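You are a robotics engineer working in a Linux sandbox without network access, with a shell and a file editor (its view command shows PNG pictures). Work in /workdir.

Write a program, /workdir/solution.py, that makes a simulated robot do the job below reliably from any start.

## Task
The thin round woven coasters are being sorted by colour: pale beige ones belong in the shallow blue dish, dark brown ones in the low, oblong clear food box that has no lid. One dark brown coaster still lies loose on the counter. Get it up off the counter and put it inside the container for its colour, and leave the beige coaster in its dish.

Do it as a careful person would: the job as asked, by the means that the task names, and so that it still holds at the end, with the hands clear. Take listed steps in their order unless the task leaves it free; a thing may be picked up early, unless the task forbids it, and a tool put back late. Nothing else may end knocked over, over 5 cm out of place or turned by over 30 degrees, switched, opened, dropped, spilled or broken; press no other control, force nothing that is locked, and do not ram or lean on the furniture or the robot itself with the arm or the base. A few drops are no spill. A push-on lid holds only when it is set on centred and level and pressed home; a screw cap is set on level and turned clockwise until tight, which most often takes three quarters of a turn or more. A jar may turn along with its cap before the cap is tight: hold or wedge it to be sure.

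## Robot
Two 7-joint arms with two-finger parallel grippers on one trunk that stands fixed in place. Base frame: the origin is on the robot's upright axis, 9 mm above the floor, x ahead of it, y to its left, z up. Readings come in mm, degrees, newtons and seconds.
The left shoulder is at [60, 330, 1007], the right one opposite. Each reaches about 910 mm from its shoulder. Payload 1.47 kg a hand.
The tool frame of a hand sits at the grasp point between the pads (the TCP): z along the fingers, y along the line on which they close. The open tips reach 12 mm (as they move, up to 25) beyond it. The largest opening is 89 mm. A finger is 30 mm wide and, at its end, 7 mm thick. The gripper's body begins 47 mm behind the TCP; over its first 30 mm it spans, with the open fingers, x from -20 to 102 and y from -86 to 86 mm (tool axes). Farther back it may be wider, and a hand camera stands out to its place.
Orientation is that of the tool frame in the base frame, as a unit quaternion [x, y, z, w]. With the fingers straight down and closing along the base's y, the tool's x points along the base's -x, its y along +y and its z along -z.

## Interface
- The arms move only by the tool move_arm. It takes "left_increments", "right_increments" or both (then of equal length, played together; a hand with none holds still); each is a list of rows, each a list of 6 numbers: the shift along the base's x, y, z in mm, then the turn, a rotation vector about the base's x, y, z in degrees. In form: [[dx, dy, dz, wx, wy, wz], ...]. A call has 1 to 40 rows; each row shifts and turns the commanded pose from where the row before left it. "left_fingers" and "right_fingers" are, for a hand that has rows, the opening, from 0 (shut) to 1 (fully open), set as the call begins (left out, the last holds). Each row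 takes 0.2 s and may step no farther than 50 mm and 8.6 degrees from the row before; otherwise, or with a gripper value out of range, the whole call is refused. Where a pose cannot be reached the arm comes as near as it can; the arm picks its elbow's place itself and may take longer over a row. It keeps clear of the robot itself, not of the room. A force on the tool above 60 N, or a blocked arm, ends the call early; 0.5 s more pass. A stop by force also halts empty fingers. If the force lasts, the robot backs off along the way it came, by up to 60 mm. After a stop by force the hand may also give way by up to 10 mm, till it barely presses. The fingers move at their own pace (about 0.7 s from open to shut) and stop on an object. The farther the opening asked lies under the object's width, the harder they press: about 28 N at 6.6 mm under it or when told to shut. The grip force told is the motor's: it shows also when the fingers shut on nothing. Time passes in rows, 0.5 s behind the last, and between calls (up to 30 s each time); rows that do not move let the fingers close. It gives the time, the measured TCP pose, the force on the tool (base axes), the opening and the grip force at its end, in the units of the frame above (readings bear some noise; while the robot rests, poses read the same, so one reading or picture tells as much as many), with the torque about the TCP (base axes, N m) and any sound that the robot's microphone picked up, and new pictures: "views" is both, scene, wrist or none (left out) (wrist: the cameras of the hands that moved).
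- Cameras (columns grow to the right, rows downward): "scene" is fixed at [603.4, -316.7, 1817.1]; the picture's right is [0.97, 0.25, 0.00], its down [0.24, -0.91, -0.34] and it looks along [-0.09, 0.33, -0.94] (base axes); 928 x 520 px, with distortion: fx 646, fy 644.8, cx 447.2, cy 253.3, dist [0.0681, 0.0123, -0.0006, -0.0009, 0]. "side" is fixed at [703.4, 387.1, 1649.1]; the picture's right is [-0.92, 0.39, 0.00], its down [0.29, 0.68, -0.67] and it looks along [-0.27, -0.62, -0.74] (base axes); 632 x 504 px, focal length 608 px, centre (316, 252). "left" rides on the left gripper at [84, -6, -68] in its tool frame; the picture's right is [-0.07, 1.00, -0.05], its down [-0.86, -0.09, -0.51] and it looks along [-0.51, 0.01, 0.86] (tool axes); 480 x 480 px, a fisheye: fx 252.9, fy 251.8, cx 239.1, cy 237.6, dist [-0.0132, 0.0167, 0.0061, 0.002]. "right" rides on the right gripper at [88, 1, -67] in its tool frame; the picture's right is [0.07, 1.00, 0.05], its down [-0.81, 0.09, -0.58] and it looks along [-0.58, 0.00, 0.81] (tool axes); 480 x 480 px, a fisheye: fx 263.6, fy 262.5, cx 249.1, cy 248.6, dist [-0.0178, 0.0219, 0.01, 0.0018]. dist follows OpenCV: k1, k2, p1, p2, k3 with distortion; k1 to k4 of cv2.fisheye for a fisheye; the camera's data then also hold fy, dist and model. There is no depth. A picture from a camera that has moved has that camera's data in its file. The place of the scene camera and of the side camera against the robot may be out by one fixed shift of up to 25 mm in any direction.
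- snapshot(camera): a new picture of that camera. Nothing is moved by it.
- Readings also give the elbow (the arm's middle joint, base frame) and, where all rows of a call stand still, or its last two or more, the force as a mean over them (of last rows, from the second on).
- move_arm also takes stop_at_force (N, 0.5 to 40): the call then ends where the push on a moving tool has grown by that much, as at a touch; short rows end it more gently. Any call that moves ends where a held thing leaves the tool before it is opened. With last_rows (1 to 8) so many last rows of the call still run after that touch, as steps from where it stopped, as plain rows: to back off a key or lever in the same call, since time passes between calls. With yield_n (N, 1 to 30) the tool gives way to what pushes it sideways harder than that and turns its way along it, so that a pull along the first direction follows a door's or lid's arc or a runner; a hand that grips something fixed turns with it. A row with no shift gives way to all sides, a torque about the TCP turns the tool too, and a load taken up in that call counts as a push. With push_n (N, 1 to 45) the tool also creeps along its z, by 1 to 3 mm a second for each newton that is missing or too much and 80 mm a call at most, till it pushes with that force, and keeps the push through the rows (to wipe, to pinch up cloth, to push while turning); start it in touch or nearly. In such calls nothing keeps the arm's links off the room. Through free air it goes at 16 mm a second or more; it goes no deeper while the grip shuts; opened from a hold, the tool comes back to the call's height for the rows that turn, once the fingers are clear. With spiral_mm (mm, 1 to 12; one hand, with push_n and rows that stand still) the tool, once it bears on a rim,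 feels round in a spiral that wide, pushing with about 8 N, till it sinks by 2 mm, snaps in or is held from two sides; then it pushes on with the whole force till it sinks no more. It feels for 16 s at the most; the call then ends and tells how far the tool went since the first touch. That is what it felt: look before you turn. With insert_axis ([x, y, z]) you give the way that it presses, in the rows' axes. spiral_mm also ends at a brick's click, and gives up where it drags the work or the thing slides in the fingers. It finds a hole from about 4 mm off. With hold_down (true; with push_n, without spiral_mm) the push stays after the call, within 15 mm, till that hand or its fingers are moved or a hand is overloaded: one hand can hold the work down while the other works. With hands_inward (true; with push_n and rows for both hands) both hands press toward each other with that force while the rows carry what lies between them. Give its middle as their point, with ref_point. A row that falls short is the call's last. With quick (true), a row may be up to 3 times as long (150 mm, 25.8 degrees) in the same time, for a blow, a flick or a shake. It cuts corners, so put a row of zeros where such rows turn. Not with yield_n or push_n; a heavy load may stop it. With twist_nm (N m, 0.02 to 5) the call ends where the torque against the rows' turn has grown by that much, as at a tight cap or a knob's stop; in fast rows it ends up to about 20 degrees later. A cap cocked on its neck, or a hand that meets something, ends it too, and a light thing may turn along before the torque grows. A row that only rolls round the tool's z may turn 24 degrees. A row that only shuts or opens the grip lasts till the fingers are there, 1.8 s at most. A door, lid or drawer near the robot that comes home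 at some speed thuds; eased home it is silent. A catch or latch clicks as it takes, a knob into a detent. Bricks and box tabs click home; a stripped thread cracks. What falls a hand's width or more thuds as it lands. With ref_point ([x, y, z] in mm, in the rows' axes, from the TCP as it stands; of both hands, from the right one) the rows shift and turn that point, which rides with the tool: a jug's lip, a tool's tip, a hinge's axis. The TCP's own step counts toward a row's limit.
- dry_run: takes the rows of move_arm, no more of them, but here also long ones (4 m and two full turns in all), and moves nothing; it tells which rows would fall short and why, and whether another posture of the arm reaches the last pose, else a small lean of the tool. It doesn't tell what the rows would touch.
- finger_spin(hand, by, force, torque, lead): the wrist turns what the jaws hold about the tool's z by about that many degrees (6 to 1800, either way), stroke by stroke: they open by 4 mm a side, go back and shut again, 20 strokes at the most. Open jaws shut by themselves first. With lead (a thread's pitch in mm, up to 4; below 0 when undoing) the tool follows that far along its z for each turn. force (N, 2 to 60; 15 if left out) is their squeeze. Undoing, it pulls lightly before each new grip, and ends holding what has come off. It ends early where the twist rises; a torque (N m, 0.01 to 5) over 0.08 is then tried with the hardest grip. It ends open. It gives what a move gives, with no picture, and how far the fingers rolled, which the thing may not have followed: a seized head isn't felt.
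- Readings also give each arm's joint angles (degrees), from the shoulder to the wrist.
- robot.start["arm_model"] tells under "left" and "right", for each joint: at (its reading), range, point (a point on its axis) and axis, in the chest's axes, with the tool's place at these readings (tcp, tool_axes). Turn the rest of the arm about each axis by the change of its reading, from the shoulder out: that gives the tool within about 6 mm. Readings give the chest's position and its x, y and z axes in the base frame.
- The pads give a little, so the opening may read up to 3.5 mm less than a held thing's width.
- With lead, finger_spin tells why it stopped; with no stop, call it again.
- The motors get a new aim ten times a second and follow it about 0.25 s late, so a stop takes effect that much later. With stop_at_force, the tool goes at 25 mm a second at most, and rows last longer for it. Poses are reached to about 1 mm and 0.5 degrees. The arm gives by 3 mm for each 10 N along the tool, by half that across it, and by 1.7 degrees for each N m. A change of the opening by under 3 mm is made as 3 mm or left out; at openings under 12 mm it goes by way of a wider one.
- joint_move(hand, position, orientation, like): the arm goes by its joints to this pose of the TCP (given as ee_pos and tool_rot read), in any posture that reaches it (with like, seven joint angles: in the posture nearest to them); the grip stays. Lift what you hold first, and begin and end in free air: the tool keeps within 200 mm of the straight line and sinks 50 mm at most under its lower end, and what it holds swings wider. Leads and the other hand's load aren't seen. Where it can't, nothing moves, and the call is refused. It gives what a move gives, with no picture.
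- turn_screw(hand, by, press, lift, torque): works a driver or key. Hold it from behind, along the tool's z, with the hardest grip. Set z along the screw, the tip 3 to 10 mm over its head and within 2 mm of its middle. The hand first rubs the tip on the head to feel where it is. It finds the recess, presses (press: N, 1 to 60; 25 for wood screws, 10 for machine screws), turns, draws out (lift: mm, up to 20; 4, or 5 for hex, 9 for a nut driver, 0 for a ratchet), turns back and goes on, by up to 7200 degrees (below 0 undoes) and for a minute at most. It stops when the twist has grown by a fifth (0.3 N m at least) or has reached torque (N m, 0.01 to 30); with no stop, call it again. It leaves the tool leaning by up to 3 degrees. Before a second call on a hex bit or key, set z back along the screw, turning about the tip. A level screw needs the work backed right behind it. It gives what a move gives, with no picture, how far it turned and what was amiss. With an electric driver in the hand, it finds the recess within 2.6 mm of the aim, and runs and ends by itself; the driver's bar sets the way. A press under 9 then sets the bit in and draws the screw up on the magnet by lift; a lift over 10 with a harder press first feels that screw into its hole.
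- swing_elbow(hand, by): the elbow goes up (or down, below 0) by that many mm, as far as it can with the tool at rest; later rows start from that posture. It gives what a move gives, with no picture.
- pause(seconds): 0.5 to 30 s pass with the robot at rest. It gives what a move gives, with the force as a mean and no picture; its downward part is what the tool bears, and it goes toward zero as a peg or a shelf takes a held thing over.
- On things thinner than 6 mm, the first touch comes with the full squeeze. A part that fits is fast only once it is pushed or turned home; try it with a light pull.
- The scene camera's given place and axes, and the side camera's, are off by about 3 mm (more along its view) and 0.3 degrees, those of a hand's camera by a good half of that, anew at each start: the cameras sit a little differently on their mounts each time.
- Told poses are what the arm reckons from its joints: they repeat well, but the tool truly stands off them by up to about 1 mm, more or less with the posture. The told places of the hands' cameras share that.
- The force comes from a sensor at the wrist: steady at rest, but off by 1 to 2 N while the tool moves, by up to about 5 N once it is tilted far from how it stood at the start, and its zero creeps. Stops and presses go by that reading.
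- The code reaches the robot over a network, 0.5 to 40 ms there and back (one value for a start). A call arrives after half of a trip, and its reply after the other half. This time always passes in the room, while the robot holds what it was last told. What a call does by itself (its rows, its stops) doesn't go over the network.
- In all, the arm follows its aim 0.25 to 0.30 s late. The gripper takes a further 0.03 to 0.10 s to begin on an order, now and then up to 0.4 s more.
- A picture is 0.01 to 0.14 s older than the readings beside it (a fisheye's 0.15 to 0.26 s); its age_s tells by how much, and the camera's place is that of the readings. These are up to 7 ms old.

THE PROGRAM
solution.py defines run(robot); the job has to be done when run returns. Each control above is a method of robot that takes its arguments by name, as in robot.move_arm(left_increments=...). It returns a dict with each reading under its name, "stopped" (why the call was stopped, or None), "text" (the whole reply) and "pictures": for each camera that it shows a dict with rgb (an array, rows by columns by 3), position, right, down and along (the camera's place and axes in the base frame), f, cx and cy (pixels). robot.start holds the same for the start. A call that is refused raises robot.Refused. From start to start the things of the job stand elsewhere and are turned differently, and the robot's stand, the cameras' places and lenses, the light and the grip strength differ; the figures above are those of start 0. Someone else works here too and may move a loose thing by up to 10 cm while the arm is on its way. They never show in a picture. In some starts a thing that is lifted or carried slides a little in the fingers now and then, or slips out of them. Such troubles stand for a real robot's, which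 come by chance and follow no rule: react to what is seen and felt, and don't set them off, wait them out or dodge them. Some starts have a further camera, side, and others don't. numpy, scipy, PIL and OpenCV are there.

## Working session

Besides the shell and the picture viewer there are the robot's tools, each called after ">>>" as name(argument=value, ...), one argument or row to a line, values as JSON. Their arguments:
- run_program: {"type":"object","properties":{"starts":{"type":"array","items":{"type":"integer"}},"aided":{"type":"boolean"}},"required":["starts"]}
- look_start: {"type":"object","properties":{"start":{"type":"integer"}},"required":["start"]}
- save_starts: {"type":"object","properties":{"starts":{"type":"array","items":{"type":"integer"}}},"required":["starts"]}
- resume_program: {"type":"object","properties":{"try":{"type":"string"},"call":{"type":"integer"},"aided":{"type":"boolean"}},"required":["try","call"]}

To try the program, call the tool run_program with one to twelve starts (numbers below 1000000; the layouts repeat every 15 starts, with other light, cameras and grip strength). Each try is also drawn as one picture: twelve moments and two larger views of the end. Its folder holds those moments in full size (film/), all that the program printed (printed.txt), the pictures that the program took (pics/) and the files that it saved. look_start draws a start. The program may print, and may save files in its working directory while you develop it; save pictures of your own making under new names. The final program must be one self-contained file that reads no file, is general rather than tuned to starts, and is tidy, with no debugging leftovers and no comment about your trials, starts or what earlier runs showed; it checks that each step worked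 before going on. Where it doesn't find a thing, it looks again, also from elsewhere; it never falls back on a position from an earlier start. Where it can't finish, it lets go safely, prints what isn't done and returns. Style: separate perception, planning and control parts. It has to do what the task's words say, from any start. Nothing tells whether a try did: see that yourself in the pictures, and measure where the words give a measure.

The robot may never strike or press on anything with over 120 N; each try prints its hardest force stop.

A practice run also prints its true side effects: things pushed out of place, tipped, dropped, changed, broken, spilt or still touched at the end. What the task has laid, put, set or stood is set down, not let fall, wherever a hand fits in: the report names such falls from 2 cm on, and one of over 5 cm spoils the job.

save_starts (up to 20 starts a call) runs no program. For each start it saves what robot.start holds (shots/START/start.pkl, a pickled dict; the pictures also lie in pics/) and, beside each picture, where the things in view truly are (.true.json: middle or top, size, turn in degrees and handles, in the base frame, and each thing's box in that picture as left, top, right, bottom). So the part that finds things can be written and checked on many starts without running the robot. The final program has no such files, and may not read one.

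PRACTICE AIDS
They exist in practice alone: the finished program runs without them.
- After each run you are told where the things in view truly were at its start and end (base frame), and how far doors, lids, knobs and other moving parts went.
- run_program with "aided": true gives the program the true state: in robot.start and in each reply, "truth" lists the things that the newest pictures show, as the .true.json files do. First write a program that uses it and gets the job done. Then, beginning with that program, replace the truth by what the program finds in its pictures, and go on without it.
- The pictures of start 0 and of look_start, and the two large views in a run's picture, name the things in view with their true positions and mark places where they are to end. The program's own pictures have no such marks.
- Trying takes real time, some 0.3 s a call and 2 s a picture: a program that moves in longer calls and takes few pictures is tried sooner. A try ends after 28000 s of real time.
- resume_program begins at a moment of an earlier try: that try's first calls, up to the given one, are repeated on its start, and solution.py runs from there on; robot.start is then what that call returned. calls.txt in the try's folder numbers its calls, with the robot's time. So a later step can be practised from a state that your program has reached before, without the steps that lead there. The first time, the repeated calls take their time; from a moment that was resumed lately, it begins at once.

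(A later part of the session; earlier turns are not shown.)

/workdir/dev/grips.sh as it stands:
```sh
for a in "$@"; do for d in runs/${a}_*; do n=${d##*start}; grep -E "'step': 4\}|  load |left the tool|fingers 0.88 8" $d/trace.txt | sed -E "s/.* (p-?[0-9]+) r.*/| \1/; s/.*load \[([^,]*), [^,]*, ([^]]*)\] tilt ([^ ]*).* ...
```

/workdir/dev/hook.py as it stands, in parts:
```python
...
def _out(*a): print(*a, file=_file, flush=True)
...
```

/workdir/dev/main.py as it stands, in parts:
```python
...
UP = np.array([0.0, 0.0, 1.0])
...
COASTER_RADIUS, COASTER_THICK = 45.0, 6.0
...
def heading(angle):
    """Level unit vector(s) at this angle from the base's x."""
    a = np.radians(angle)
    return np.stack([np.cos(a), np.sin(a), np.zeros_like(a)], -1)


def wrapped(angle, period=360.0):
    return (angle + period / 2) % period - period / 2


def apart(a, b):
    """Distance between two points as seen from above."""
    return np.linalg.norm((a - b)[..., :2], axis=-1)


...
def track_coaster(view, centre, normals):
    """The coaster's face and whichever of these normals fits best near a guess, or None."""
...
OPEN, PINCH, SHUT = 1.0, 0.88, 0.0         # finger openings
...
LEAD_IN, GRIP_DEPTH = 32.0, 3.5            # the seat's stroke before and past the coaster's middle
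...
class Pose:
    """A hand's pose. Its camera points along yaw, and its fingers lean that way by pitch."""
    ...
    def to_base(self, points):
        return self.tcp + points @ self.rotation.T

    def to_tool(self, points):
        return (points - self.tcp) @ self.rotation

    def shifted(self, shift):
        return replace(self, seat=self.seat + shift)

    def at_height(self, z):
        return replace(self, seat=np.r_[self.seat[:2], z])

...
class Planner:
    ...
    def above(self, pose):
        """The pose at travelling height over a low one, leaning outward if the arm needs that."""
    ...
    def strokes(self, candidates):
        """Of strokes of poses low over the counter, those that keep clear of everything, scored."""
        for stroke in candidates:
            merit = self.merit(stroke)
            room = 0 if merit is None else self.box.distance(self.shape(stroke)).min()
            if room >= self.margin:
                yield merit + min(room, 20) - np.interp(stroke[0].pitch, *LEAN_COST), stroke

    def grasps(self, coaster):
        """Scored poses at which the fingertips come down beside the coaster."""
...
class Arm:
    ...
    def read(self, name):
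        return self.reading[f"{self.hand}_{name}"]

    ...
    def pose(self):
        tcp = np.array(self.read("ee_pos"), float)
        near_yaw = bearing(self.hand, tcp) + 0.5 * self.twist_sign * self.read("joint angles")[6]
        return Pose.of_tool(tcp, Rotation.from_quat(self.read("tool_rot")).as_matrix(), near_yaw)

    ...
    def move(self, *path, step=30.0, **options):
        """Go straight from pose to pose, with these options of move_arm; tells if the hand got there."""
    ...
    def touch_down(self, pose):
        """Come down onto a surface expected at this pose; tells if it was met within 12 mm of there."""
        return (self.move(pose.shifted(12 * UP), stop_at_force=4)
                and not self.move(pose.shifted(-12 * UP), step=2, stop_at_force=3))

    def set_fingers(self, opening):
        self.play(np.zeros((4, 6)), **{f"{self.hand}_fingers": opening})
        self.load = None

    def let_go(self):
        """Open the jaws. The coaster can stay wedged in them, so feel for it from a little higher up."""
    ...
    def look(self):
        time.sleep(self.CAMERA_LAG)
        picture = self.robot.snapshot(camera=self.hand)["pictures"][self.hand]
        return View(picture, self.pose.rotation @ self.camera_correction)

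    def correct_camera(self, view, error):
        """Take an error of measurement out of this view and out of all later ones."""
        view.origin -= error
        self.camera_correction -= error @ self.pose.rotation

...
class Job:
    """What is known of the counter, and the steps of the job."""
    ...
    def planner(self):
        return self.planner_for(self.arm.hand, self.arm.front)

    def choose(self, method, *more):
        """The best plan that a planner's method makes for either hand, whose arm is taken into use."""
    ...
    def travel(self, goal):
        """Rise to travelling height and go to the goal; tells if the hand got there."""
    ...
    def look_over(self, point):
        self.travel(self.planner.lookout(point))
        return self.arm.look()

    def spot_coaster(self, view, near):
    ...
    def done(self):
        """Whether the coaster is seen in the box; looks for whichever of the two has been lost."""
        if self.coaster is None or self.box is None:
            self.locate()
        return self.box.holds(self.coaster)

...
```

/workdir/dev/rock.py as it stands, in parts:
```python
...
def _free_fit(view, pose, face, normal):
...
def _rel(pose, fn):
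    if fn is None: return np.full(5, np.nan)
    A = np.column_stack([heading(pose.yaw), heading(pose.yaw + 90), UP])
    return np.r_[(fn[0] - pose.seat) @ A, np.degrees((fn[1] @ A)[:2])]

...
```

>>> run_program(
  starts=[150,151,152,153,154,155,156,157,158,159,160,164],
  aided=true,
)

```text
start 150: the program ran to its end; ended at 71 s after 45 calls; force stops 0; side effects: none; picture: runs/039_start150/film.png
truly, at the start (base frame, mm): woven coaster middle [762.0, -27.0, 914.0], turned -79.0 degrees; foodbox top [571.0, -172.0, 915.0], turned 126.0 degrees; food box middle [571.0, -172.0, 944.0], turned 126.0 degrees
truly, at the end (base frame, mm): woven coaster middle [569.0, -172.0, 918.0], turned -65.0 degrees; foodbox top [571.0, -172.0, 915.0], turned 126.0 degrees; food box middle [571.0, -172.0, 944.0], turned 126.0 degrees
The dark coaster has been set down in the food box.

start 151: the program ran to its end; ended at 61 s after 36 calls; force stops 0; side effects: none; picture: runs/039_start151/film.png
truly, at the start (base frame, mm): woven coaster middle [600.0, 250.0, 932.0], turned 128.0 degrees; foodbox top [668.0, 96.0, 933.0], turned -173.0 degrees; food box middle [668.0, 96.0, 961.0], turned -173.0 degrees
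truly, at the end (base frame, mm): woven coaster middle [667.0, 97.0, 936.0], turned 40.0 degrees; foodbox top [668.0, 96.0, 933.0], turned -173.0 degrees; woven coaster middle [699.0, 495.0, 942.0], turned -85.0 degrees; shallow dish middle [699.0, 495.0, 944.0], turned -85.0 degrees; back left burner knob middle [544.0, -475.0, 837.0], turned to 0.0 degrees (shut 0.0, open 180.0); food box middle [668.0, 96.0, 961.0], turned -173.0 degrees
truly, parts that move: back left burner knob turns from 0 (shut) to 180 (open) degrees: 0 at the start, 0 to 0 on the way, 0 at the end
The dark coaster has been set down in the food box.

start 152: the program ran to its end; ended at 114 s after 71 calls; force stops 0; side effects: none; picture: runs/039_start152/film.png
truly, at the start (base frame, mm): woven coaster middle [682.0, 147.0, 928.0], turned 30.0 degrees; foodbox top [762.0, -87.0, 929.0], turned -116.0 degrees
truly, at the end (base frame, mm): woven coaster middle [757.0, -94.0, 932.0], turned 9.0 degrees; foodbox top [762.0, -87.0, 929.0], turned -116.0 degrees
The dark coaster has been set down in the food box.

start 153: the program ran to its end; ended at 52 s after 31 calls; force stops 0; side effects: coaster was dropped, not set down; woven coaster was let fall 6 cm into its place; picture: runs/039_start153/film.png
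truly, at the start (base frame, mm): woven coaster middle [597.0, 258.0, 918.0], turned -171.0 degrees; foodbox top [648.0, -18.0, 919.0], turned -106.0 degrees; food box middle [648.0, -18.0, 947.0], turned -106.0 degrees
truly, at the end (base frame, mm): woven coaster middle [654.0, -6.0, 922.0], turned -109.0 degrees; foodbox top [648.0, -18.0, 919.0], turned -106.0 degrees; woven coaster middle [627.0, 397.0, 928.0], turned -88.0 degrees; shallow dish middle [627.0, 397.0, 930.0], turned -88.0 degrees; back left burner knob middle [471.0, -502.0, 823.0], turned to 0.0 degrees (shut 0.0, open 180.0)
truly, parts that move: back left burner knob turns from 0 (shut) to 180 (open) degrees: 0 at the start, 0 to 0 on the way, 0 at the end
Not done properly: the dark coaster lies in the food box, but it slipped and fell in.

start 154: the program ran to its end; ended at 64 s after 36 calls; force stops 0; side effects: none; picture: runs/039_start154/film.png
truly, at the start (base frame, mm): woven coaster middle [680.0, 101.0, 932.0], turned 69.0 degrees; foodbox top [750.0, -74.0, 933.0], turned -37.0 degrees
truly, at the end (base frame, mm): woven coaster middle [749.0, -75.0, 936.0], turned 132.0 degrees; foodbox top [750.0, -74.0, 933.0], turned -37.0 degrees; woven coaster middle [744.0, 366.0, 942.0], turned -89.0 degrees; shallow dish middle [744.0, 366.0, 944.0], turned -89.0 degrees
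The dark coaster has been set down in the food box.

start 155: the program ran to its end; ended at 81 s after 51 calls; force stops 0; side effects: none; picture: runs/039_start155/film.png
truly, at the start (base frame, mm): woven coaster middle [607.0, 144.0, 925.0], turned -92.0 degrees; foodbox top [596.0, -119.0, 926.0], turned -4.0 degrees; food box middle [596.0, -119.0, 955.0], turned -4.0 degrees
truly, at the end (base frame, mm): woven coaster middle [603.0, -119.0, 929.0], turned -172.0 degrees; foodbox top [596.0, -119.0, 926.0], turned -4.0 degrees; food box middle [596.0, -119.0, 955.0], turned -4.0 degrees; woven coaster middle [708.0, 385.0, 936.0], turned -90.0 degrees; shallow dish middle [708.0, 385.0, 937.0], turned -90.0 degrees
truly, parts that move: igniter button slides from 0 (shut) to 4 (open) mm: -0 at the start, -0 to -0 on the way, -0 at the end
The dark coaster has been set down in the food box.

start 156: the program ran to its end; ended at 75 s after 45 calls; force stops 0; side effects: none; picture: runs/039_start156/film.png
truly, at the start (base frame, mm): woven coaster middle [653.0, 214.0, 924.0], turned -168.0 degrees; foodbox top [706.0, 35.0, 925.0], turned -52.0 degrees; food box middle [706.0, 35.0, 953.0], turned -52.0 degrees
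truly, at the end (base frame, mm): woven coaster middle [710.0, 29.0, 928.0], turned -157.0 degrees; foodbox top [706.0, 35.0, 925.0], turned -52.0 degrees; woven coaster middle [656.0, 488.0, 934.0], turned -84.0 degrees; shallow dish middle [656.0, 488.0, 936.0], turned -84.0 degrees; back left burner knob middle [524.0, -519.0, 829.0], turned to 0.0 degrees (shut 0.0, open 180.0)
truly, parts that move: back left burner knob turns from 0 (shut) to 180 (open) degrees: 0 at the start, 0 to 0 on the way, 0 at the end
The dark coaster has been set down in the food box.

start 157: the program ran to its end; ended at 59 s after 36 calls; force stops 0; side effects: none; picture: runs/039_start157/film.png
truly, at the start (base frame, mm): woven coaster middle [623.0, 135.0, 921.0], turned 84.0 degrees; foodbox top [612.0, -32.0, 922.0], turned 59.0 degrees; food box middle [612.0, -32.0, 951.0], turned 59.0 degrees
truly, at the end (base frame, mm): woven coaster middle [611.0, -33.0, 925.0], turned 25.0 degrees; foodbox top [612.0, -32.0, 922.0], turned 59.0 degrees; woven coaster middle [740.0, 392.0, 932.0], turned -95.0 degrees; shallow dish middle [740.0, 392.0, 933.0], turned -95.0 degrees
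The dark coaster has been set down in the food box.

start 158: the program ran to its end; ended at 79 s after 50 calls; force stops 0; side effects: none; picture: runs/039_start158/film.png
truly, at the start (base frame, mm): woven coaster middle [642.0, 152.0, 919.0], turned -29.0 degrees; foodbox top [693.0, -129.0, 920.0], turned -59.0 degrees
truly, at the end (base frame, mm): woven coaster middle [691.0, -129.0, 923.0], turned -47.0 degrees; foodbox top [693.0, -129.0, 920.0], turned -59.0 degrees; food box middle [693.0, -129.0, 948.0], turned -59.0 degrees
The dark coaster has been set down in the food box.

start 159: the program ran to its end; ended at 98 s after 62 calls; force stops 0; side effects: none; picture: runs/039_start159/film.png
truly, at the start (base frame, mm): woven coaster middle [779.0, 96.0, 932.0], turned -124.0 degrees; foodbox top [641.0, -143.0, 933.0], turned -150.0 degrees; food box middle [641.0, -143.0, 962.0], turned -150.0 degrees
truly, at the end (base frame, mm): woven coaster middle [639.0, -141.0, 936.0], turned -116.0 degrees; foodbox top [641.0, -143.0, 933.0], turned -150.0 degrees; food box middle [641.0, -143.0, 962.0], turned -150.0 degrees
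truly, parts that move: blender pulse button slides from 0 (shut) to 4 (open) mm: -0 at the start, -0 to -0 on the way, -0 at the end; igniter button slides from 0 (shut) to 4 (open) mm: -0 at the start, -0 to -0 on the way, -0 at the end
The dark coaster has been set down in the food box.

start 160: the program ran to its end; ended at 59 s after 36 calls; force stops 0; side effects: none; picture: runs/039_start160/film.png
truly, at the start (base frame, mm): woven coaster middle [811.0, 138.0, 922.0], turned -75.0 degrees; foodbox top [692.0, -116.0, 923.0], turned 76.0 degrees; food box middle [692.0, -116.0, 951.0], turned 76.0 degrees
truly, at the end (base frame, mm): woven coaster middle [691.0, -118.0, 926.0], turned -71.0 degrees; foodbox top [692.0, -116.0, 923.0], turned 76.0 degrees; food box middle [692.0, -116.0, 951.0], turned 76.0 degrees
The dark coaster has been set down in the food box.

start 164: the program ran to its end; ended at 93 s after 60 calls; force stops 0; side effects: coaster was dropped, not set down; woven coaster was let fall 7 cm into its place; picture: runs/039_start164/film.png
truly, at the start (base frame, mm): woven coaster middle [641.0, 94.0, 931.0], turned 95.0 degrees; foodbox top [729.0, -178.0, 932.0], turned 30.0 degrees
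truly, at the end (base frame, mm): woven coaster middle [734.0, -173.0, 935.0], turned -24.0 degrees; foodbox top [729.0, -178.0, 932.0], turned 30.0 degrees; food box middle [729.0, -178.0, 961.0], turned 30.0 degrees
Not done properly: the dark coaster lies in the food box, but it slipped and fell in.
```

```bash
cd /workdir && python3 dev/sum.py 039; sh dev/grips.sh 039; for d in runs/039*; do echo $d $(grep CHECK $d/trace.txt | tr -s ' ' | sed 's/CHECK/|/'); done; for s in 153 164; do echo == $s; grep -v "true " runs/039_start$s/trace.txt | cut -c1-200 | tail -28; done
```

```text
039_start150 L0 r survey pick! put_back pick track! place free  coaster[762.0, -27.0]->[713.0, -68.0] end[-2.  0.  3.] | 
039_start151 L1 l survey pick place free  end[-1.  1.  3.] | 
039_start152 L2 rl survey pick STOP: the held thing left the tool; the comma place! put_back pick STOP: the held thing left the tool; the comma place! put_back pick place free  coaster[682.0, 147.0]->[704.0, 92.0] coaster[704.0, 92.0]->[726.0, 80.0] end[-5. -7.  3.] | 
039_start153 L3 l survey pick STOP: the held thing left the tool; the comma place! put_back  end[ 6. 12.  3.] |  in the food box, but it slipped and fell in.
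039_start154 L4 r survey pick place free  end[-1. -1.  3.] | 
039_start155 L5 l survey pick STOP: the held thing left the tool; the comma place! put_back pick place free  coaster[607.0, 144.0]->[598.0, 97.0] end[7. 0. 3.] | 
039_start156 L6 l survey pick! put_back pick track! place free  coaster[653.0, 214.0]->[720.0, 228.0] end[ 4. -6.  3.] | 
039_start157 L7 l survey pick place free  end[-1. -1.  3.] | 
039_start158 L8 r survey pick STOP: the held thing left the tool; the comma place! put_back pick place free  coaster[642.0, 152.0]->[646.0, 140.0] end[-2.  0.  3.] | 
039_start159 L9 l survey pick place! free put_back pick place free  end[-2.  2.  3.] | 
039_start160 L10 l survey pick place free  end[-1. -2.  3.] | 
039_start164 L14 r survey pick STOP: the held thing left the tool; the comma place! put_back pick STOP: the held thing left the tool; the comma place! put_back pick STOP: the held thing left the tool; the comma place! put_back  coaster[641.0, 94.0]->[668.0, 20.0] end[5. 5. 3.] |  in the food box, but it slipped and fell in.
L0 039_start150 | p20 88.3 26.2 x-11.32 z7.78 t20.0 x-11.17 z7.2 t20.0 x-11.88 z9.35 t20.0 
L1 039_start151 | p5 88.4 20.7 x-11.63 z6.55 t5.0 x-11.36 z6.97 t5.0 x-11.22 z7.14 t5.0 
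L2 039_start152 | p35 88.3 22.2 x-8.97 z9.52 t35.0 SLIP | p35 88.3 25.4 x-9.48 z8.96 t35.0 x-9.23 z8.68 t35.0 SLIP | p35 88.3 21.9 x-8.78 z9.48 t35.0 x-8.61 z9.26 t35.0 x-8.27 z9.16 t35.0 
L3 039_start153 | p10 88.8 26.6 x-13.18 z6.86 t10.0 x-12.53 z8.55 t5.0 SLIP 
L4 039_start154 | p35 88.4 20.3 x-10.7 z8.53 t35.0 x-10.36 z8.87 t35.0 x-10.58 z12.28 t35.0 
L5 039_start155 | p15 89.0 27.0 x-12.15 z7.23 t15.0 SLIP | p15 88.3 26.2 x-11.15 z7.89 t15.0 x-12.03 z11.21 t15.0 x-12.38 z10.72 t15.0 
L6 039_start156 | p15 88.9 27.0 x-13.37 z6.63 t15.0 x-13.25 z6.88 t15.0 x-13.43 z7.07 t15.0 
L7 039_start157 | p0 88.5 24.7 x-13.47 z6.88 t0.0 x-13.05 z6.49 t0.0 x-13.23 z6.85 t0.0 
L8 039_start158 | p30 88.3 23.8 x-10.09 z8.37 t30.0 SLIP | p30 88.3 23.5 x-10.81 z8.1 t30.0 x-10.43 z8.12 t30.0 x-11.21 z12.13 t30.0 
L9 039_start159 | p35 88.4 26.2 x-9.31 z9.11 t35.0 x-8.99 z7.86 t35.0 | p35 88.7 26.5 x-9.27 z9.55 t35.0 x-9.7 z9.79 t30.0 x-8.95 z9.81 t30.0 
L10 039_start160 | p35 88.6 26.4 x-9.49 z9.16 t35.0 x-11.36 z12.0 t35.0 x-9.28 z10.47 t35.0 
L14 039_start164 | p25 88.3 21.5 x-9.83 z8.25 t25.0 SLIP | p25 88.3 21.4 x-9.83 z8.64 t25.0 SLIP | p20 88.3 21.2 x-10.14 z8.07 t20.0 x-10.81 z7.41 t20.0 SLIP 
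runs/039_start150 | own 0.0 0.0 | left 3.25 0.4 | scene 2.42 0.4
runs/039_start151 | own 1.42 3.9 | right 3.88 0.8 | scene 3.62 0.4
runs/039_start152 | own 2.5 1.6 | left 2.21 1.4 | scene 4.0 0.2 | own 3.96 2.6 | right 3.96 0.3 | scene 4.0 0.2
runs/039_start153 | own 2.0 3.3 | right 4.0 0.5 | scene 3.38 0.3
runs/039_start154 | own 1.46 2.5 | left 1.25 0.8 | scene 2.96 0.1
runs/039_start155 | own 2.62 3.9 | right 4.0 0.4 | scene 2.83 0.0
runs/039_start156 | own 0.0 3.9 | right 3.25 0.1 | scene 4.0 0.1
runs/039_start157 | own 1.12 2.5 | right 3.04 2.5 | scene 3.67 0.1
runs/039_start158 | own 2.08 2.1 | left 1.92 4.2 | scene 2.29 0.6
runs/039_start159 | own 1.83 3.9 | right 3.04 0.1 | scene 2.0 0.2 | own 1.92 3.0 | right 3.12 0.3 | scene 2.0 0.3
runs/039_start160 | own 2.0 4.2 | right 4.0 0.1 | scene 3.54 0.1
runs/039_start164 | own 2.75 2.0 | left 1.79 2.9 | scene 3.33 0.3
== 153
  31.6 track_coaster  -> ([597.63, 259.15, 916.82], [0.0, 0.0, 1.0]) [0.00s]
  32.6 move (Pose[609.9 228.7 916.1] y-69 p10 r0) -> True [0.00s]
  35.2 move (Pose[596.3 262.4 916.1] y-68 p10 r0){'step': 4} -> True [0.00s]
  35.9 move (Pose[596.3 262.4 914.1] y-68 p10 r0) -> True [0.00s]
       fingers 0.88 88.8 26.6
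  37.5 pick  -> True [0.03s]
  37.5 track_coaster  -> ([597.91, 261.44, 920.91], [0.0, -0.0, 1.0]) [0.10s]
       load [-13.18, 0.0, 6.86] tilt 10.0 camera [0.73, 0.87, -4.23]
  39.5 move (Pose[596.8 262.  998.9] y-69 p10 r-0){'step': 18} -> True [0.00s]
  41.5 move (Pose[619.1 137.1 998.7] y-16 p10 r-0) -> True [0.00s]
  41.5 track_coaster  -> ([621.58, 137.72, 1001.7], [-0.09, 0.03, 1.0]) [0.09s]
       load [-12.53, 0.0, 8.55] tilt 5.0 camera [0.73, 1.65, -4.23]
       CHECK own 2.0 3.3
  41.5 track_box  -> Box[646.  -19.7 915.1] 74.2 [0.01s]
       CHECK right 4.0 0.5
  41.5 track_box  -> Box[654.7  -8.5 912.3] 74.0 [0.01s]
       CHECK scene 3.38 0.3
  41.5 track_box  -> Box[646.1 -28.4 913.7] 74.0 [0.01s]
  41.5 box_unmoved  -> True [0.18s]
       STOP stopped in row 6 (left hand): the held thing left the tool; the commanded pose is now the measured one [([658.0, -19.9, 971.7], [0.2, 0.0, -0.7], [-0.01, 0.02, 0.0])]
  44.2 move (Pose[ 646.7  -16.6 1004.2] y-16 p10 r0, Pose[646.7 -16.6 999.2] y-16 p10 r0, Pose[646.7 -16.6 958.1] y-16 p10 r0){'step': 45} -> False [0.00s]
  44.2 place  -> False [0.40s]
       fingers 1.0 88.8 0.1
  45.7 put_back  -> None [0.00s]
  46.9 move (Pose[645.8 -16.5 998.2] y-16 p10 r0){'step': 18} -> True [0.00s]
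  48.2 move (Pose[ 572.6   26.7 1008.2] y-31 p15 r0) -> True [0.00s]
  48.2 find_coaster  -> [653.39, -5.78, 924.53] [0.02s]
  51.6 move (Pose[ 430.  330. 1207.] y0 p55 r0) -> True [0.00s]
== 164
  71.0 track_coaster  -> ([667.79, 19.79, 934.56], [0.0, 0.0, 1.0]) [0.00s]
  72.0 move (Pose[697.7  32.8 929.9] y24 p20 r0) -> True [0.00s]
  74.4 move (Pose[664.6  18.4 929.9] y24 p20 r0){'step': 4} -> True [0.00s]
  75.1 move (Pose[664.6  18.4 927.9] y24 p20 r0) -> True [0.00s]
       fingers 0.88 88.3 21.2
  76.6 pick  -> True [0.03s]
  76.6 track_coaster  -> ([667.6, 19.67, 935.22], [-0.0, -0.01, 1.0]) [0.11s]
       load [-10.14, 0.0, 8.07] tilt 20.0 camera [0.7, -0.73, -1.56]
  78.7 move (Pose[ 664.5   18.7 1012.8] y24 p20 r0){'step': 18} -> True [0.00s]
  81.8 move (Pose[ 694.   -63.2 1022.3] y-60 p10 r7) -> True [0.00s]
  81.8 track_coaster  -> ([696.28, -66.85, 1028.69], [-0.01, -0.21, 0.98]) [0.11s]
       load [-10.81, -0.0, 7.41] tilt 20.0 camera [0.7, -0.43, -1.56]
       CHECK own 2.75 2.0
  81.8 track_box  -> Box[ 728.6 -177.6  928.9] 30.5 [0.01s]
       CHECK left 1.79 2.9
  81.8 track_box  -> Box[ 739.3 -194.7  917.5] 30.2 [0.01s]
       CHECK scene 3.33 0.3
  81.8 track_box  -> Box[ 736.6 -184.8  936.4] 30.0 [0.01s]
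  81.8 box_unmoved  -> True [0.22s]
  84.1 move (Pose[ 733.4 -172.4 1021.4] y-60 p11 r7, Pose[ 733.4 -172.4 1016.4] y-60 p11 r7, Pose[ 733.4 -172.4  971.9] y-60 p10 r5){'step': 45} -> False [0.00s]
       STOP stopped in row 3 (right hand): the held thing left the tool; the commanded pose is now the measured one [([737.4, -183.1, 1031.9], [0.4, -0.3, -0.4], [0.03, 0.04, 0.0])]
  85.4 move (Pose[ 733.7 -170.7 1021.7] y-60 p12 r8){'step': 18} -> False [0.00s]
  85.4 place  -> False [0.51s]
       fingers 1.0 88.8 0.0
  86.9 put_back  -> None [0.00s]
  89.7 move (Pose[ 650.3 -190.9 1022.1] y13 p15 r0) -> True [0.00s]
  89.7 find_coaster  -> [734.21, -173.97, 939.3] [0.02s]
  92.7 move (Pose[ 430. -330. 1207.] y0 p55 r0) -> True [0.00s]
```

```bash
cd /workdir && cat dev/rock.py; cat dev/mk_rock.sh; echo; echo ----; cat dev/force_push.py | head -70; echo ---; grep -v "true " runs/039_start159/trace.txt | cut -c1-220 | sed -n 14,60p
```

```text
VARIANTS = __VARIANTS__
def _free_fit(view, pose, face, normal):
    for span in (6.0, 3.0, 2.5):
        sp = disc_spokes(normal, 120)
        r, _ = trace_coaster(view, face, normal, sp, True, span)
        ok = np.isfinite(r)
        if ok.sum() < 50: return None
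        marks = (face + sp * r[:, None])[ok]
        def nn(x): return Rotation.from_rotvec([x[3], x[4], 0], degrees=True).apply(normal)
        f = least_squares(lambda x: np.linalg.norm(view.onto_plane(marks, x[:3], nn(x)) - x[:3], axis=1) - RING_RADIUS, np.r_[face, 0, 0], loss="cauchy", f_scale=0.5)
        face, normal = f.x[:3], nn(f.x)
    return face, normal
def _rel(pose, fn):
    if fn is None: return np.full(5, np.nan)
    A = np.column_stack([heading(pose.yaw), heading(pose.yaw + 90), UP])
    return np.r_[(fn[0] - pose.seat) @ A, np.degrees((fn[1] @ A)[:2])]

def _carry_out(s):
    s.done()
    for pitch, *strokes in VARIANTS:
        for _ in range(3):
            globals()["LEAN_COST"] = ((pitch - 10, pitch, pitch + 10), (60, 0, 60))
            globals()["WIDE_COST"] = 100
            if s.coaster is None: s.done()
            def opts(pl, c):
                for sc, g in pl.grasps(c):
                    if g.pitch != pitch: continue
                    at = g.shifted(-35 * heading(g.yaw))
                    for s2, _ in pl.strokes([[replace(at, pitch=p) for p in (pitch, min(strokes), max(strokes))]]): yield sc + s2, g
            grasp = s.choose(opts); arm = s.arm
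            if grasp is None: break
            was = s.coaster
            s.travel(s.planner.above(grasp)); s.spot_coaster(arm.look(), was)
            if s.coaster is None or apart(was, s.coaster) > 8: continue
            yaw = grasp.yaw + wrapped(s.narrow - grasp.yaw, 22.5)
            grasp = Pose(np.r_[s.coaster[:2], s.counter] + LEAD_IN * heading(yaw), yaw, grasp.pitch)
            if not arm.touch_down(grasp): continue
            view, touch = arm.look(), arm.pose
            face, _ = track_coaster(view, s.coaster, [UP]) or (None, None)
            if face is None or apart(face, s.coaster) > 7:
                s.spot_coaster(s.look_over(touch.seat), touch.seat); continue
            break
        if grasp is None: _out("ROCK none", pitch, strokes); continue
        s.counter, s.counter_felt = touch.seat[2], True
        arm.correct_camera(view, (face[2] - COASTER_THICK - s.counter) * UP)
        at = replace(grasp, seat=face - GRIP_DEPTH * heading(yaw)).at_height(s.counter + 1)
        arm.move(touch.shifted(UP)); arm.move(at, step=4); arm.move(at.at_height(s.counter - 1))
        arm.set_fingers(PINCH)
        last = arm.pose.to_tool(arm.pose.seat + GRIP_DEPTH * heading(yaw) + 5.5 * UP), UP @ arm.pose.rotation
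        for p in [None] + [1] * 4:
            if p is not None: arm.move(*[replace(at, pitch=q).shifted(__LIFT__ * UP) for q in strokes])
            v = arm.look(); pose = arm.pose
            if not arm.holding: _out("ROCK LOST"); break
            fn = _free_fit(v, pose, pose.to_base(last[0]), UP)
            if fn: last = pose.to_tool(fn[0]), fn[1] @ pose.rotation
            _out("ROCK", "   " if p is not None else "new", f"p{pose.pitch:.0f} z {pose.seat[2]-s.counter:.1f} w {arm.read('width')} f {arm.read('finger_force')} F {arm.read('ft_force')}", "along,up,tilt,roll", _rel(pose, fn)[[0, 2, 3, 4]], "tool", last[0][[0, 2]], "t", arm.reading["time"])
        arm.set_fingers(OPEN)
        arm.move(arm.pose.shifted(9 * UP)); arm.set_fingers(PINCH); _out("ROCK     stuck" if arm.holding else "ROCK     free"); arm.set_fingers(OPEN)
        s.spot_coaster(s.look_over(at.seat), at.seat)
Job.carry_out = _carry_out
cat dev/main.py dev/hook.py dev/rock.py | sed "s/__VARIANTS__/$1/; s/__LIFT__/$2/" > solution.py

----

# ---- development: force one push and one put-back before the real transfer
_choose = Job.choose
_forced = [1]
def _choose2(s, method, *more):
    if _forced and method is Planner.transfers: _forced.pop(); return None
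    return _choose(s, method, *more)
Job.choose = _choose2
_rel = Planner.releases
_once = [1]
def _rel2(s, load=None):
    if load and _once: _once.pop(); return []
    return _rel(s, load)
Planner.releases = _rel2
---
  23.0 survey  -> True [3.11s]
       hand left
  23.0 choose  -> Pose[810.4 108.6 921.8] y23 p35 r0 [0.28s]
  26.1 move (Pose[ 810.4  108.6 1006.8] y23 p37 r-2) -> True [0.00s]
  26.1 find_coaster  -> [782.68, 97.68, 928.94] [0.02s]
  26.1 approach  -> Pose[812.1 110.2 922.9] y23 p35 r0 [0.14s]
  29.9 move (Pose[812.1 110.2 934.9] y23 p35 r0){'stop_at_force': 4} -> True [0.00s]
       STOP stopped in row 4 (left hand): the force on the tool changed by as much as was asked; the commanded pose now li [([816.9, 111.8, 948.0], [-0.2, 0.1, 0.6], [0.02, 0.0, 0.0])]
  31.3 move (Pose[812.1 110.2 910.9] y23 p35 r0){'step': 2, 'stop_at_force': 3} -> False [0.00s]
  31.3 track_coaster  -> ([782.53, 97.67, 929.34], [0.0, 0.0, 1.0]) [0.00s]
  32.4 move (Pose[812.  109.7 930.5] y23 p35 r-0) -> True [0.00s]
  34.7 move (Pose[779.3  96.3 930.5] y23 p35 r0){'step': 4} -> True [0.00s]
  35.6 move (Pose[779.3  96.3 928.5] y23 p35 r0) -> True [0.00s]
       fingers 0.88 88.4 26.2
  37.1 pick  -> True [0.03s]
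  37.1 track_coaster  -> ([781.82, 98.3, 935.6], [0.0, 0.0, 1.0]) [0.06s]
       load [-9.31, -0.0, 9.11] tilt 35.0 camera [3.58, 0.61, -5.06]
  39.2 move (Pose[ 779.3   96.6 1013.1] y23 p35 r-0){'step': 18} -> True [0.00s]
  42.2 move (Pose[ 719.6   -4.8 1021.6] y-60 p25 r3) -> True [0.01s]
  42.2 track_coaster  -> ([721.25, -7.47, 1026.14], [0.04, -0.18, 0.98]) [0.06s]
       load [-8.99, -0.0, 7.86] tilt 35.0 camera [3.58, -0.32, -5.06]
       CHECK own 1.83 3.9
  42.2 track_box  -> Box[ 642.4 -147.   929.6] 30.5 [0.01s]
       CHECK right 3.04 0.1
  42.2 track_box  -> Box[ 647.  -137.   921.8] 29.5 [0.01s]
       CHECK scene 2.0 0.2
  42.2 track_box  -> Box[ 634.2 -150.8  942.6] 30.6 [0.01s]
  42.2 box_unmoved  -> True [0.16s]
  44.6 move (Pose[ 640.1 -140.1 1019.6] y-60 p26 r2, Pose[ 640.1 -140.1 1014.6] y-60 p25 r2, Pose[ 640.1 -140.1  972.5] y-60 p22 r1){'step': 45} -> False [0.00s]
  45.8 move (Pose[ 640.6 -140.7 1019.7] y-59 p25 r2){'step': 18} -> False [0.00s]
  45.8 place  -> False [0.32s]
  48.8 move (Pose[ 779.3   96.3 1012.8] y23 p35 r0) -> True [0.00s]
  52.7 move (Pose[779.3  96.3 930.5] y23 p35 r0){'stop_at_force': 3} -> True [0.01s]
       fingers 1.0 88.7 0.2
  54.8 move (Pose[779.8  96.6 939.6] y23 p35 r-0) -> True [0.00s]
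       fingers 0.88 78.0 0.0
       fingers 1.0 88.7 0.0
  57.9 let_go  -> None [0.01s]
  57.9 put_back  -> None [0.02s]
  59.4 move (Pose[ 780.3   96.5 1012.9] y23 p35 r-0){'step': 18} -> True [0.00s]
  61.6 move (Pose[ 699.4  122.7 1022.7] y-18 p15 r0) -> True [0.00s]
  61.6 find_coaster  -> [783.01, 96.44, 934.5] [0.02s]
       hand left
  61.6 choose  -> Pose[795.5  67.  929.5] y-67 p35 r0 [0.29s]
  64.9 move (Pose[ 795.5   67.  1016.9] y-67 p39 r4) -> True [0.00s]
  64.9 find_coaster  -> [781.04, 92.49, 935.9] [0.02s]
  64.9 approach  -> Pose[794.6  63.5 929.5] y-65 p35 r0 [0.14s]
```

```bash
cd /workdir && python3 - <<'E'
s=open('dev/rock.py').read()
head=s[:s.index('def _carry_out')].replace('VARIANTS = __VARIANTS__','P0, D, P1, CARRY = __VARIANTS__')
body='''
def _carry_out(s):
    s.done()
    globals()["GRIP_DEPTH"] = D
    for rep in range(3):
        for _ in range(3):
            globals()["WIDE_COST"] = 100
            if s.coaster is None: s.done()
            def opts(pl, c):
                for sc, g in pl.grasps(c):
                    if g.pitch != P0: continue
                    at = g.shifted(-(LEAD_IN + D) * heading(g.yaw))
                    for s2, _ in pl.strokes([[replace(at, pitch=p) for p in (P0, P1)]]): yield sc + s2, g
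            grasp = s.choose(opts); arm = s.arm
            if grasp is None: break
            was = s.coaster
            s.travel(s.planner.above(grasp)); s.spot_coaster(arm.look(), was)
            if s.coaster is None or apart(was, s.coaster) > 8: continue
            yaw = grasp.yaw + wrapped(s.narrow - grasp.yaw, 22.5)
            grasp = Pose(np.r_[s.coaster[:2], s.counter] + LEAD_IN * heading(yaw), yaw, grasp.pitch)
            if not arm.touch_down(grasp): continue
            view, touch = arm.look(), arm.pose
            face, _ = track_coaster(view, s.coaster, [UP]) or (None, None)
            if face is None or apart(face, s.coaster) > 7:
                s.spot_coaster(s.look_over(touch.seat), touch.seat); continue
            break
        if grasp is None: _out("ROCK none"); return
        s.counter, s.counter_felt = touch.seat[2], True
        arm.correct_camera(view, (face[2] - COASTER_THICK - s.counter) * UP)
        at = replace(grasp, seat=face - GRIP_DEPTH * heading(yaw)).at_height(s.counter + 1)
        arm.move(touch.shifted(UP)); arm.move(at, step=4); arm.move(at.at_height(s.counter - 1))
        arm.set_fingers(PINCH)
        last = [arm.pose.to_tool(arm.pose.seat + GRIP_DEPTH * heading(yaw) + 5.5 * UP), UP @ arm.pose.rotation]
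        def note(tag, normal=None):
            v = arm.look(); pose = arm.pose
            if not arm.holding: _out("ROCK LOST", arm.reading["time"]); return False
            fn = _free_fit(v, pose, pose.to_base(last[0]), pose.rotation @ last[1] if normal is None else normal)
            if fn: fn = _free_fit(v, pose, *fn)
            if fn: last[:] = pose.to_tool(fn[0]), fn[1] @ pose.rotation
            _out("ROCK", tag, f"p{pose.pitch:.0f} z {pose.seat[2]-s.counter:.1f} w {arm.read('width')} f {arm.read('finger_force')}", "along,up,tilt,roll", _rel(pose, fn)[[0, 2, 3, 4]], "tool", last[0][[0, 2]], "t", arm.reading["time"])
            return True
        note("new  ")
        leaned = replace(at, pitch=P1).at_height(s.counter)
        arm.move(leaned)
        note("pivot", Rotation.from_rotvec(-8 * heading(yaw + 90), degrees=True).apply(UP))
        high = replace(at, pitch=CARRY).shifted(80 * UP)
        side = high.shifted([0, -40, 0])
        for goal in (high, side, high, side, high):
            arm.move(goal, step=10)
            if not note("  air"): break
        if arm.holding:
            arm.move(leaned.shifted(2 * UP), step=15)
            arm.let_go()
        else:
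            arm.set_fingers(OPEN)
        s.spot_coaster(s.look_over(at.seat), at.seat)
Job.carry_out = _carry_out
'''
open('dev/deep.py','w').write(head+body)
open('dev/mk_deep.sh','w').write('cat dev/main.py dev/hook.py dev/deep.py | sed "s/__VARIANTS__/$1/" > solution.py\n')
E
sh dev/mk_deep.sh "0, 16, 40, 30"
```

```text
(no output)
```

>>> run_program(
  starts=[153,155,152,164,158,154,112,103,102,134],
  aided=true,
)

```text
start 153: the program ran to its end; ended at 145 s after 101 calls; force stops 0; side effects: none; picture: runs/040_start153/film.png
truly, at the start (base frame, mm): woven coaster middle [597.0, 258.0, 918.0], turned -171.0 degrees; foodbox top [648.0, -18.0, 919.0], turned -106.0 degrees; food box middle [648.0, -18.0, 947.0], turned -106.0 degrees
truly, at the end (base frame, mm): woven coaster middle [602.0, 283.0, 918.0], turned -174.0 degrees; foodbox top [648.0, -18.0, 919.0], turned -106.0 degrees; woven coaster middle [627.0, 397.0, 928.0], turned -88.0 degrees; shallow dish middle [627.0, 397.0, 930.0], turned -88.0 degrees; back left burner knob middle [471.0, -502.0, 823.0], turned to 0.0 degrees (shut 0.0, open 180.0)
truly, parts that move: back left burner knob turns from 0 (shut) to 180 (open) degrees: 0 at the start, 0 to 0 on the way, 0 at the end
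Not done properly: the dark coaster lies in the food box, but it slipped and fell in.

start 155: the program ran to its end; ended at 129 s after 92 calls; force stops 0; side effects: none; picture: runs/040_start155/film.png
truly, at the start (base frame, mm): woven coaster middle [607.0, 144.0, 925.0], turned -92.0 degrees; foodbox top [596.0, -119.0, 926.0], turned -4.0 degrees; food box middle [596.0, -119.0, 955.0], turned -4.0 degrees
truly, at the end (base frame, mm): woven coaster middle [596.0, 117.0, 925.0], turned -93.0 degrees; foodbox top [596.0, -119.0, 926.0], turned -4.0 degrees; food box middle [596.0, -119.0, 955.0], turned -4.0 degrees; woven coaster middle [708.0, 385.0, 936.0], turned -90.0 degrees; shallow dish middle [708.0, 385.0, 937.0], turned -90.0 degrees
Not done properly: the dark coaster lies in the food box, but it slipped and fell in.

start 152: the program ran to its end; ended at 44 s after 20 calls; force stops 0; side effects: none; picture: runs/040_start152/film.png
truly, at the start (base frame, mm): woven coaster middle [682.0, 147.0, 928.0], turned 30.0 degrees; foodbox top [762.0, -87.0, 929.0], turned -116.0 degrees
truly, at the end (base frame, mm): woven coaster middle [736.0, 146.0, 928.0], turned 30.0 degrees; foodbox top [762.0, -87.0, 929.0], turned -116.0 degrees
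Not done properly: the dark coaster lies in the food box, but it slipped and fell in.

start 164: the program ran to its end; ended at 119 s after 78 calls; force stops 0; side effects: none; picture: runs/040_start164/film.png
truly, at the start (base frame, mm): woven coaster middle [641.0, 94.0, 931.0], turned 95.0 degrees; foodbox top [729.0, -178.0, 932.0], turned 30.0 degrees
truly, at the end (base frame, mm): woven coaster middle [636.0, 56.0, 931.0], turned 97.0 degrees; foodbox top [729.0, -178.0, 932.0], turned 30.0 degrees; food box middle [729.0, -178.0, 961.0], turned 30.0 degrees
Not done properly: the dark coaster lies in the food box, but it slipped and fell in.

start 158: the program ran to its end; ended at 147 s after 102 calls; force stops 0; side effects: none; picture: runs/040_start158/film.png
truly, at the start (base frame, mm): woven coaster middle [642.0, 152.0, 919.0], turned -29.0 degrees; foodbox top [693.0, -129.0, 920.0], turned -59.0 degrees
truly, at the end (base frame, mm): woven coaster middle [628.0, 153.0, 919.0], turned -31.0 degrees; foodbox top [693.0, -129.0, 920.0], turned -59.0 degrees; food box middle [693.0, -129.0, 948.0], turned -59.0 degrees
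Not done properly: the dark coaster lies in the food box, but it slipped and fell in.

start 154: the program ran to its end; ended at 72 s after 42 calls; force stops 0; side effects: none; picture: runs/040_start154/film.png
truly, at the start (base frame, mm): woven coaster middle [680.0, 101.0, 932.0], turned 69.0 degrees; foodbox top [750.0, -74.0, 933.0], turned -37.0 degrees
truly, at the end (base frame, mm): woven coaster middle [677.0, 98.0, 932.0], turned 68.0 degrees; foodbox top [750.0, -74.0, 933.0], turned -37.0 degrees; woven coaster middle [744.0, 366.0, 942.0], turned -89.0 degrees; shallow dish middle [744.0, 366.0, 944.0], turned -89.0 degrees
Not done properly: the dark coaster lies in the food box, but it slipped and fell in.

start 112: the program ran to its end; ended at 26 s after 11 calls; force stops 0; side effects: none; picture: runs/040_start112/film.png
truly, at the start (base frame, mm): woven coaster middle [623.0, 135.0, 921.0], turned 84.0 degrees; foodbox top [612.0, -32.0, 922.0], turned 59.0 degrees; food box middle [612.0, -32.0, 951.0], turned 59.0 degrees
truly, at the end (base frame, mm): woven coaster middle [623.0, 135.0, 921.0], turned 84.0 degrees; foodbox top [612.0, -32.0, 922.0], turned 59.0 degrees; woven coaster middle [740.0, 392.0, 932.0], turned -95.0 degrees; shallow dish middle [740.0, 392.0, 933.0], turned -95.0 degrees
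Not done properly: the dark coaster lies in the food box, but it slipped and fell in.

start 103: the program ran to its end; ended at 36 s after 19 calls; force stops 0; side effects: none; picture: runs/040_start103/film.png
truly, at the start (base frame, mm): woven coaster middle [604.0, 152.0, 926.0], turned -122.0 degrees; foodbox top [623.0, -4.0, 927.0], turned 5.0 degrees; food box middle [623.0, -4.0, 955.0], turned 5.0 degrees
truly, at the end (base frame, mm): woven coaster middle [661.0, 119.0, 926.0], turned -122.0 degrees; foodbox top [623.0, -4.0, 927.0], turned 5.0 degrees; woven coaster middle [666.0, 450.0, 936.0], turned -86.0 degrees; shallow dish middle [666.0, 450.0, 937.0], turned -86.0 degrees
Not done properly: the dark coaster lies in the food box, but it slipped and fell in.

start 102: the program ran to its end; ended at 143 s after 101 calls; force stops 0; side effects: none; picture: runs/040_start102/film.png
truly, at the start (base frame, mm): woven coaster middle [625.0, 212.0, 932.0], turned -180.0 degrees; foodbox top [624.0, -13.0, 933.0], turned -150.0 degrees; food box middle [624.0, -13.0, 961.0], turned -150.0 degrees
truly, at the end (base frame, mm): woven coaster middle [614.0, 207.0, 932.0], turned 179.0 degrees; foodbox top [624.0, -13.0, 933.0], turned -150.0 degrees; back left burner knob middle [541.0, -511.0, 837.0], turned to 0.0 degrees (shut 0.0, open 180.0)
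truly, parts that move: back left burner knob turns from 0 (shut) to 180 (open) degrees: 0 at the start, 0 to 0 on the way, 0 at the end
Not done properly: the dark coaster lies in the food box, but it slipped and fell in.

start 134: the program ran to its end; ended at 146 s after 102 calls; force stops 0; side effects: none; picture: runs/040_start134/film.png
truly, at the start (base frame, mm): woven coaster middle [641.0, 94.0, 931.0], turned 95.0 degrees; foodbox top [729.0, -178.0, 932.0], turned 30.0 degrees
truly, at the end (base frame, mm): woven coaster middle [628.0, 98.0, 931.0], turned 89.0 degrees; foodbox top [729.0, -178.0, 932.0], turned 30.0 degrees; food box middle [729.0, -178.0, 961.0], turned 30.0 degrees
Not done properly: the dark coaster lies in the food box, but it slipped and fell in.
```

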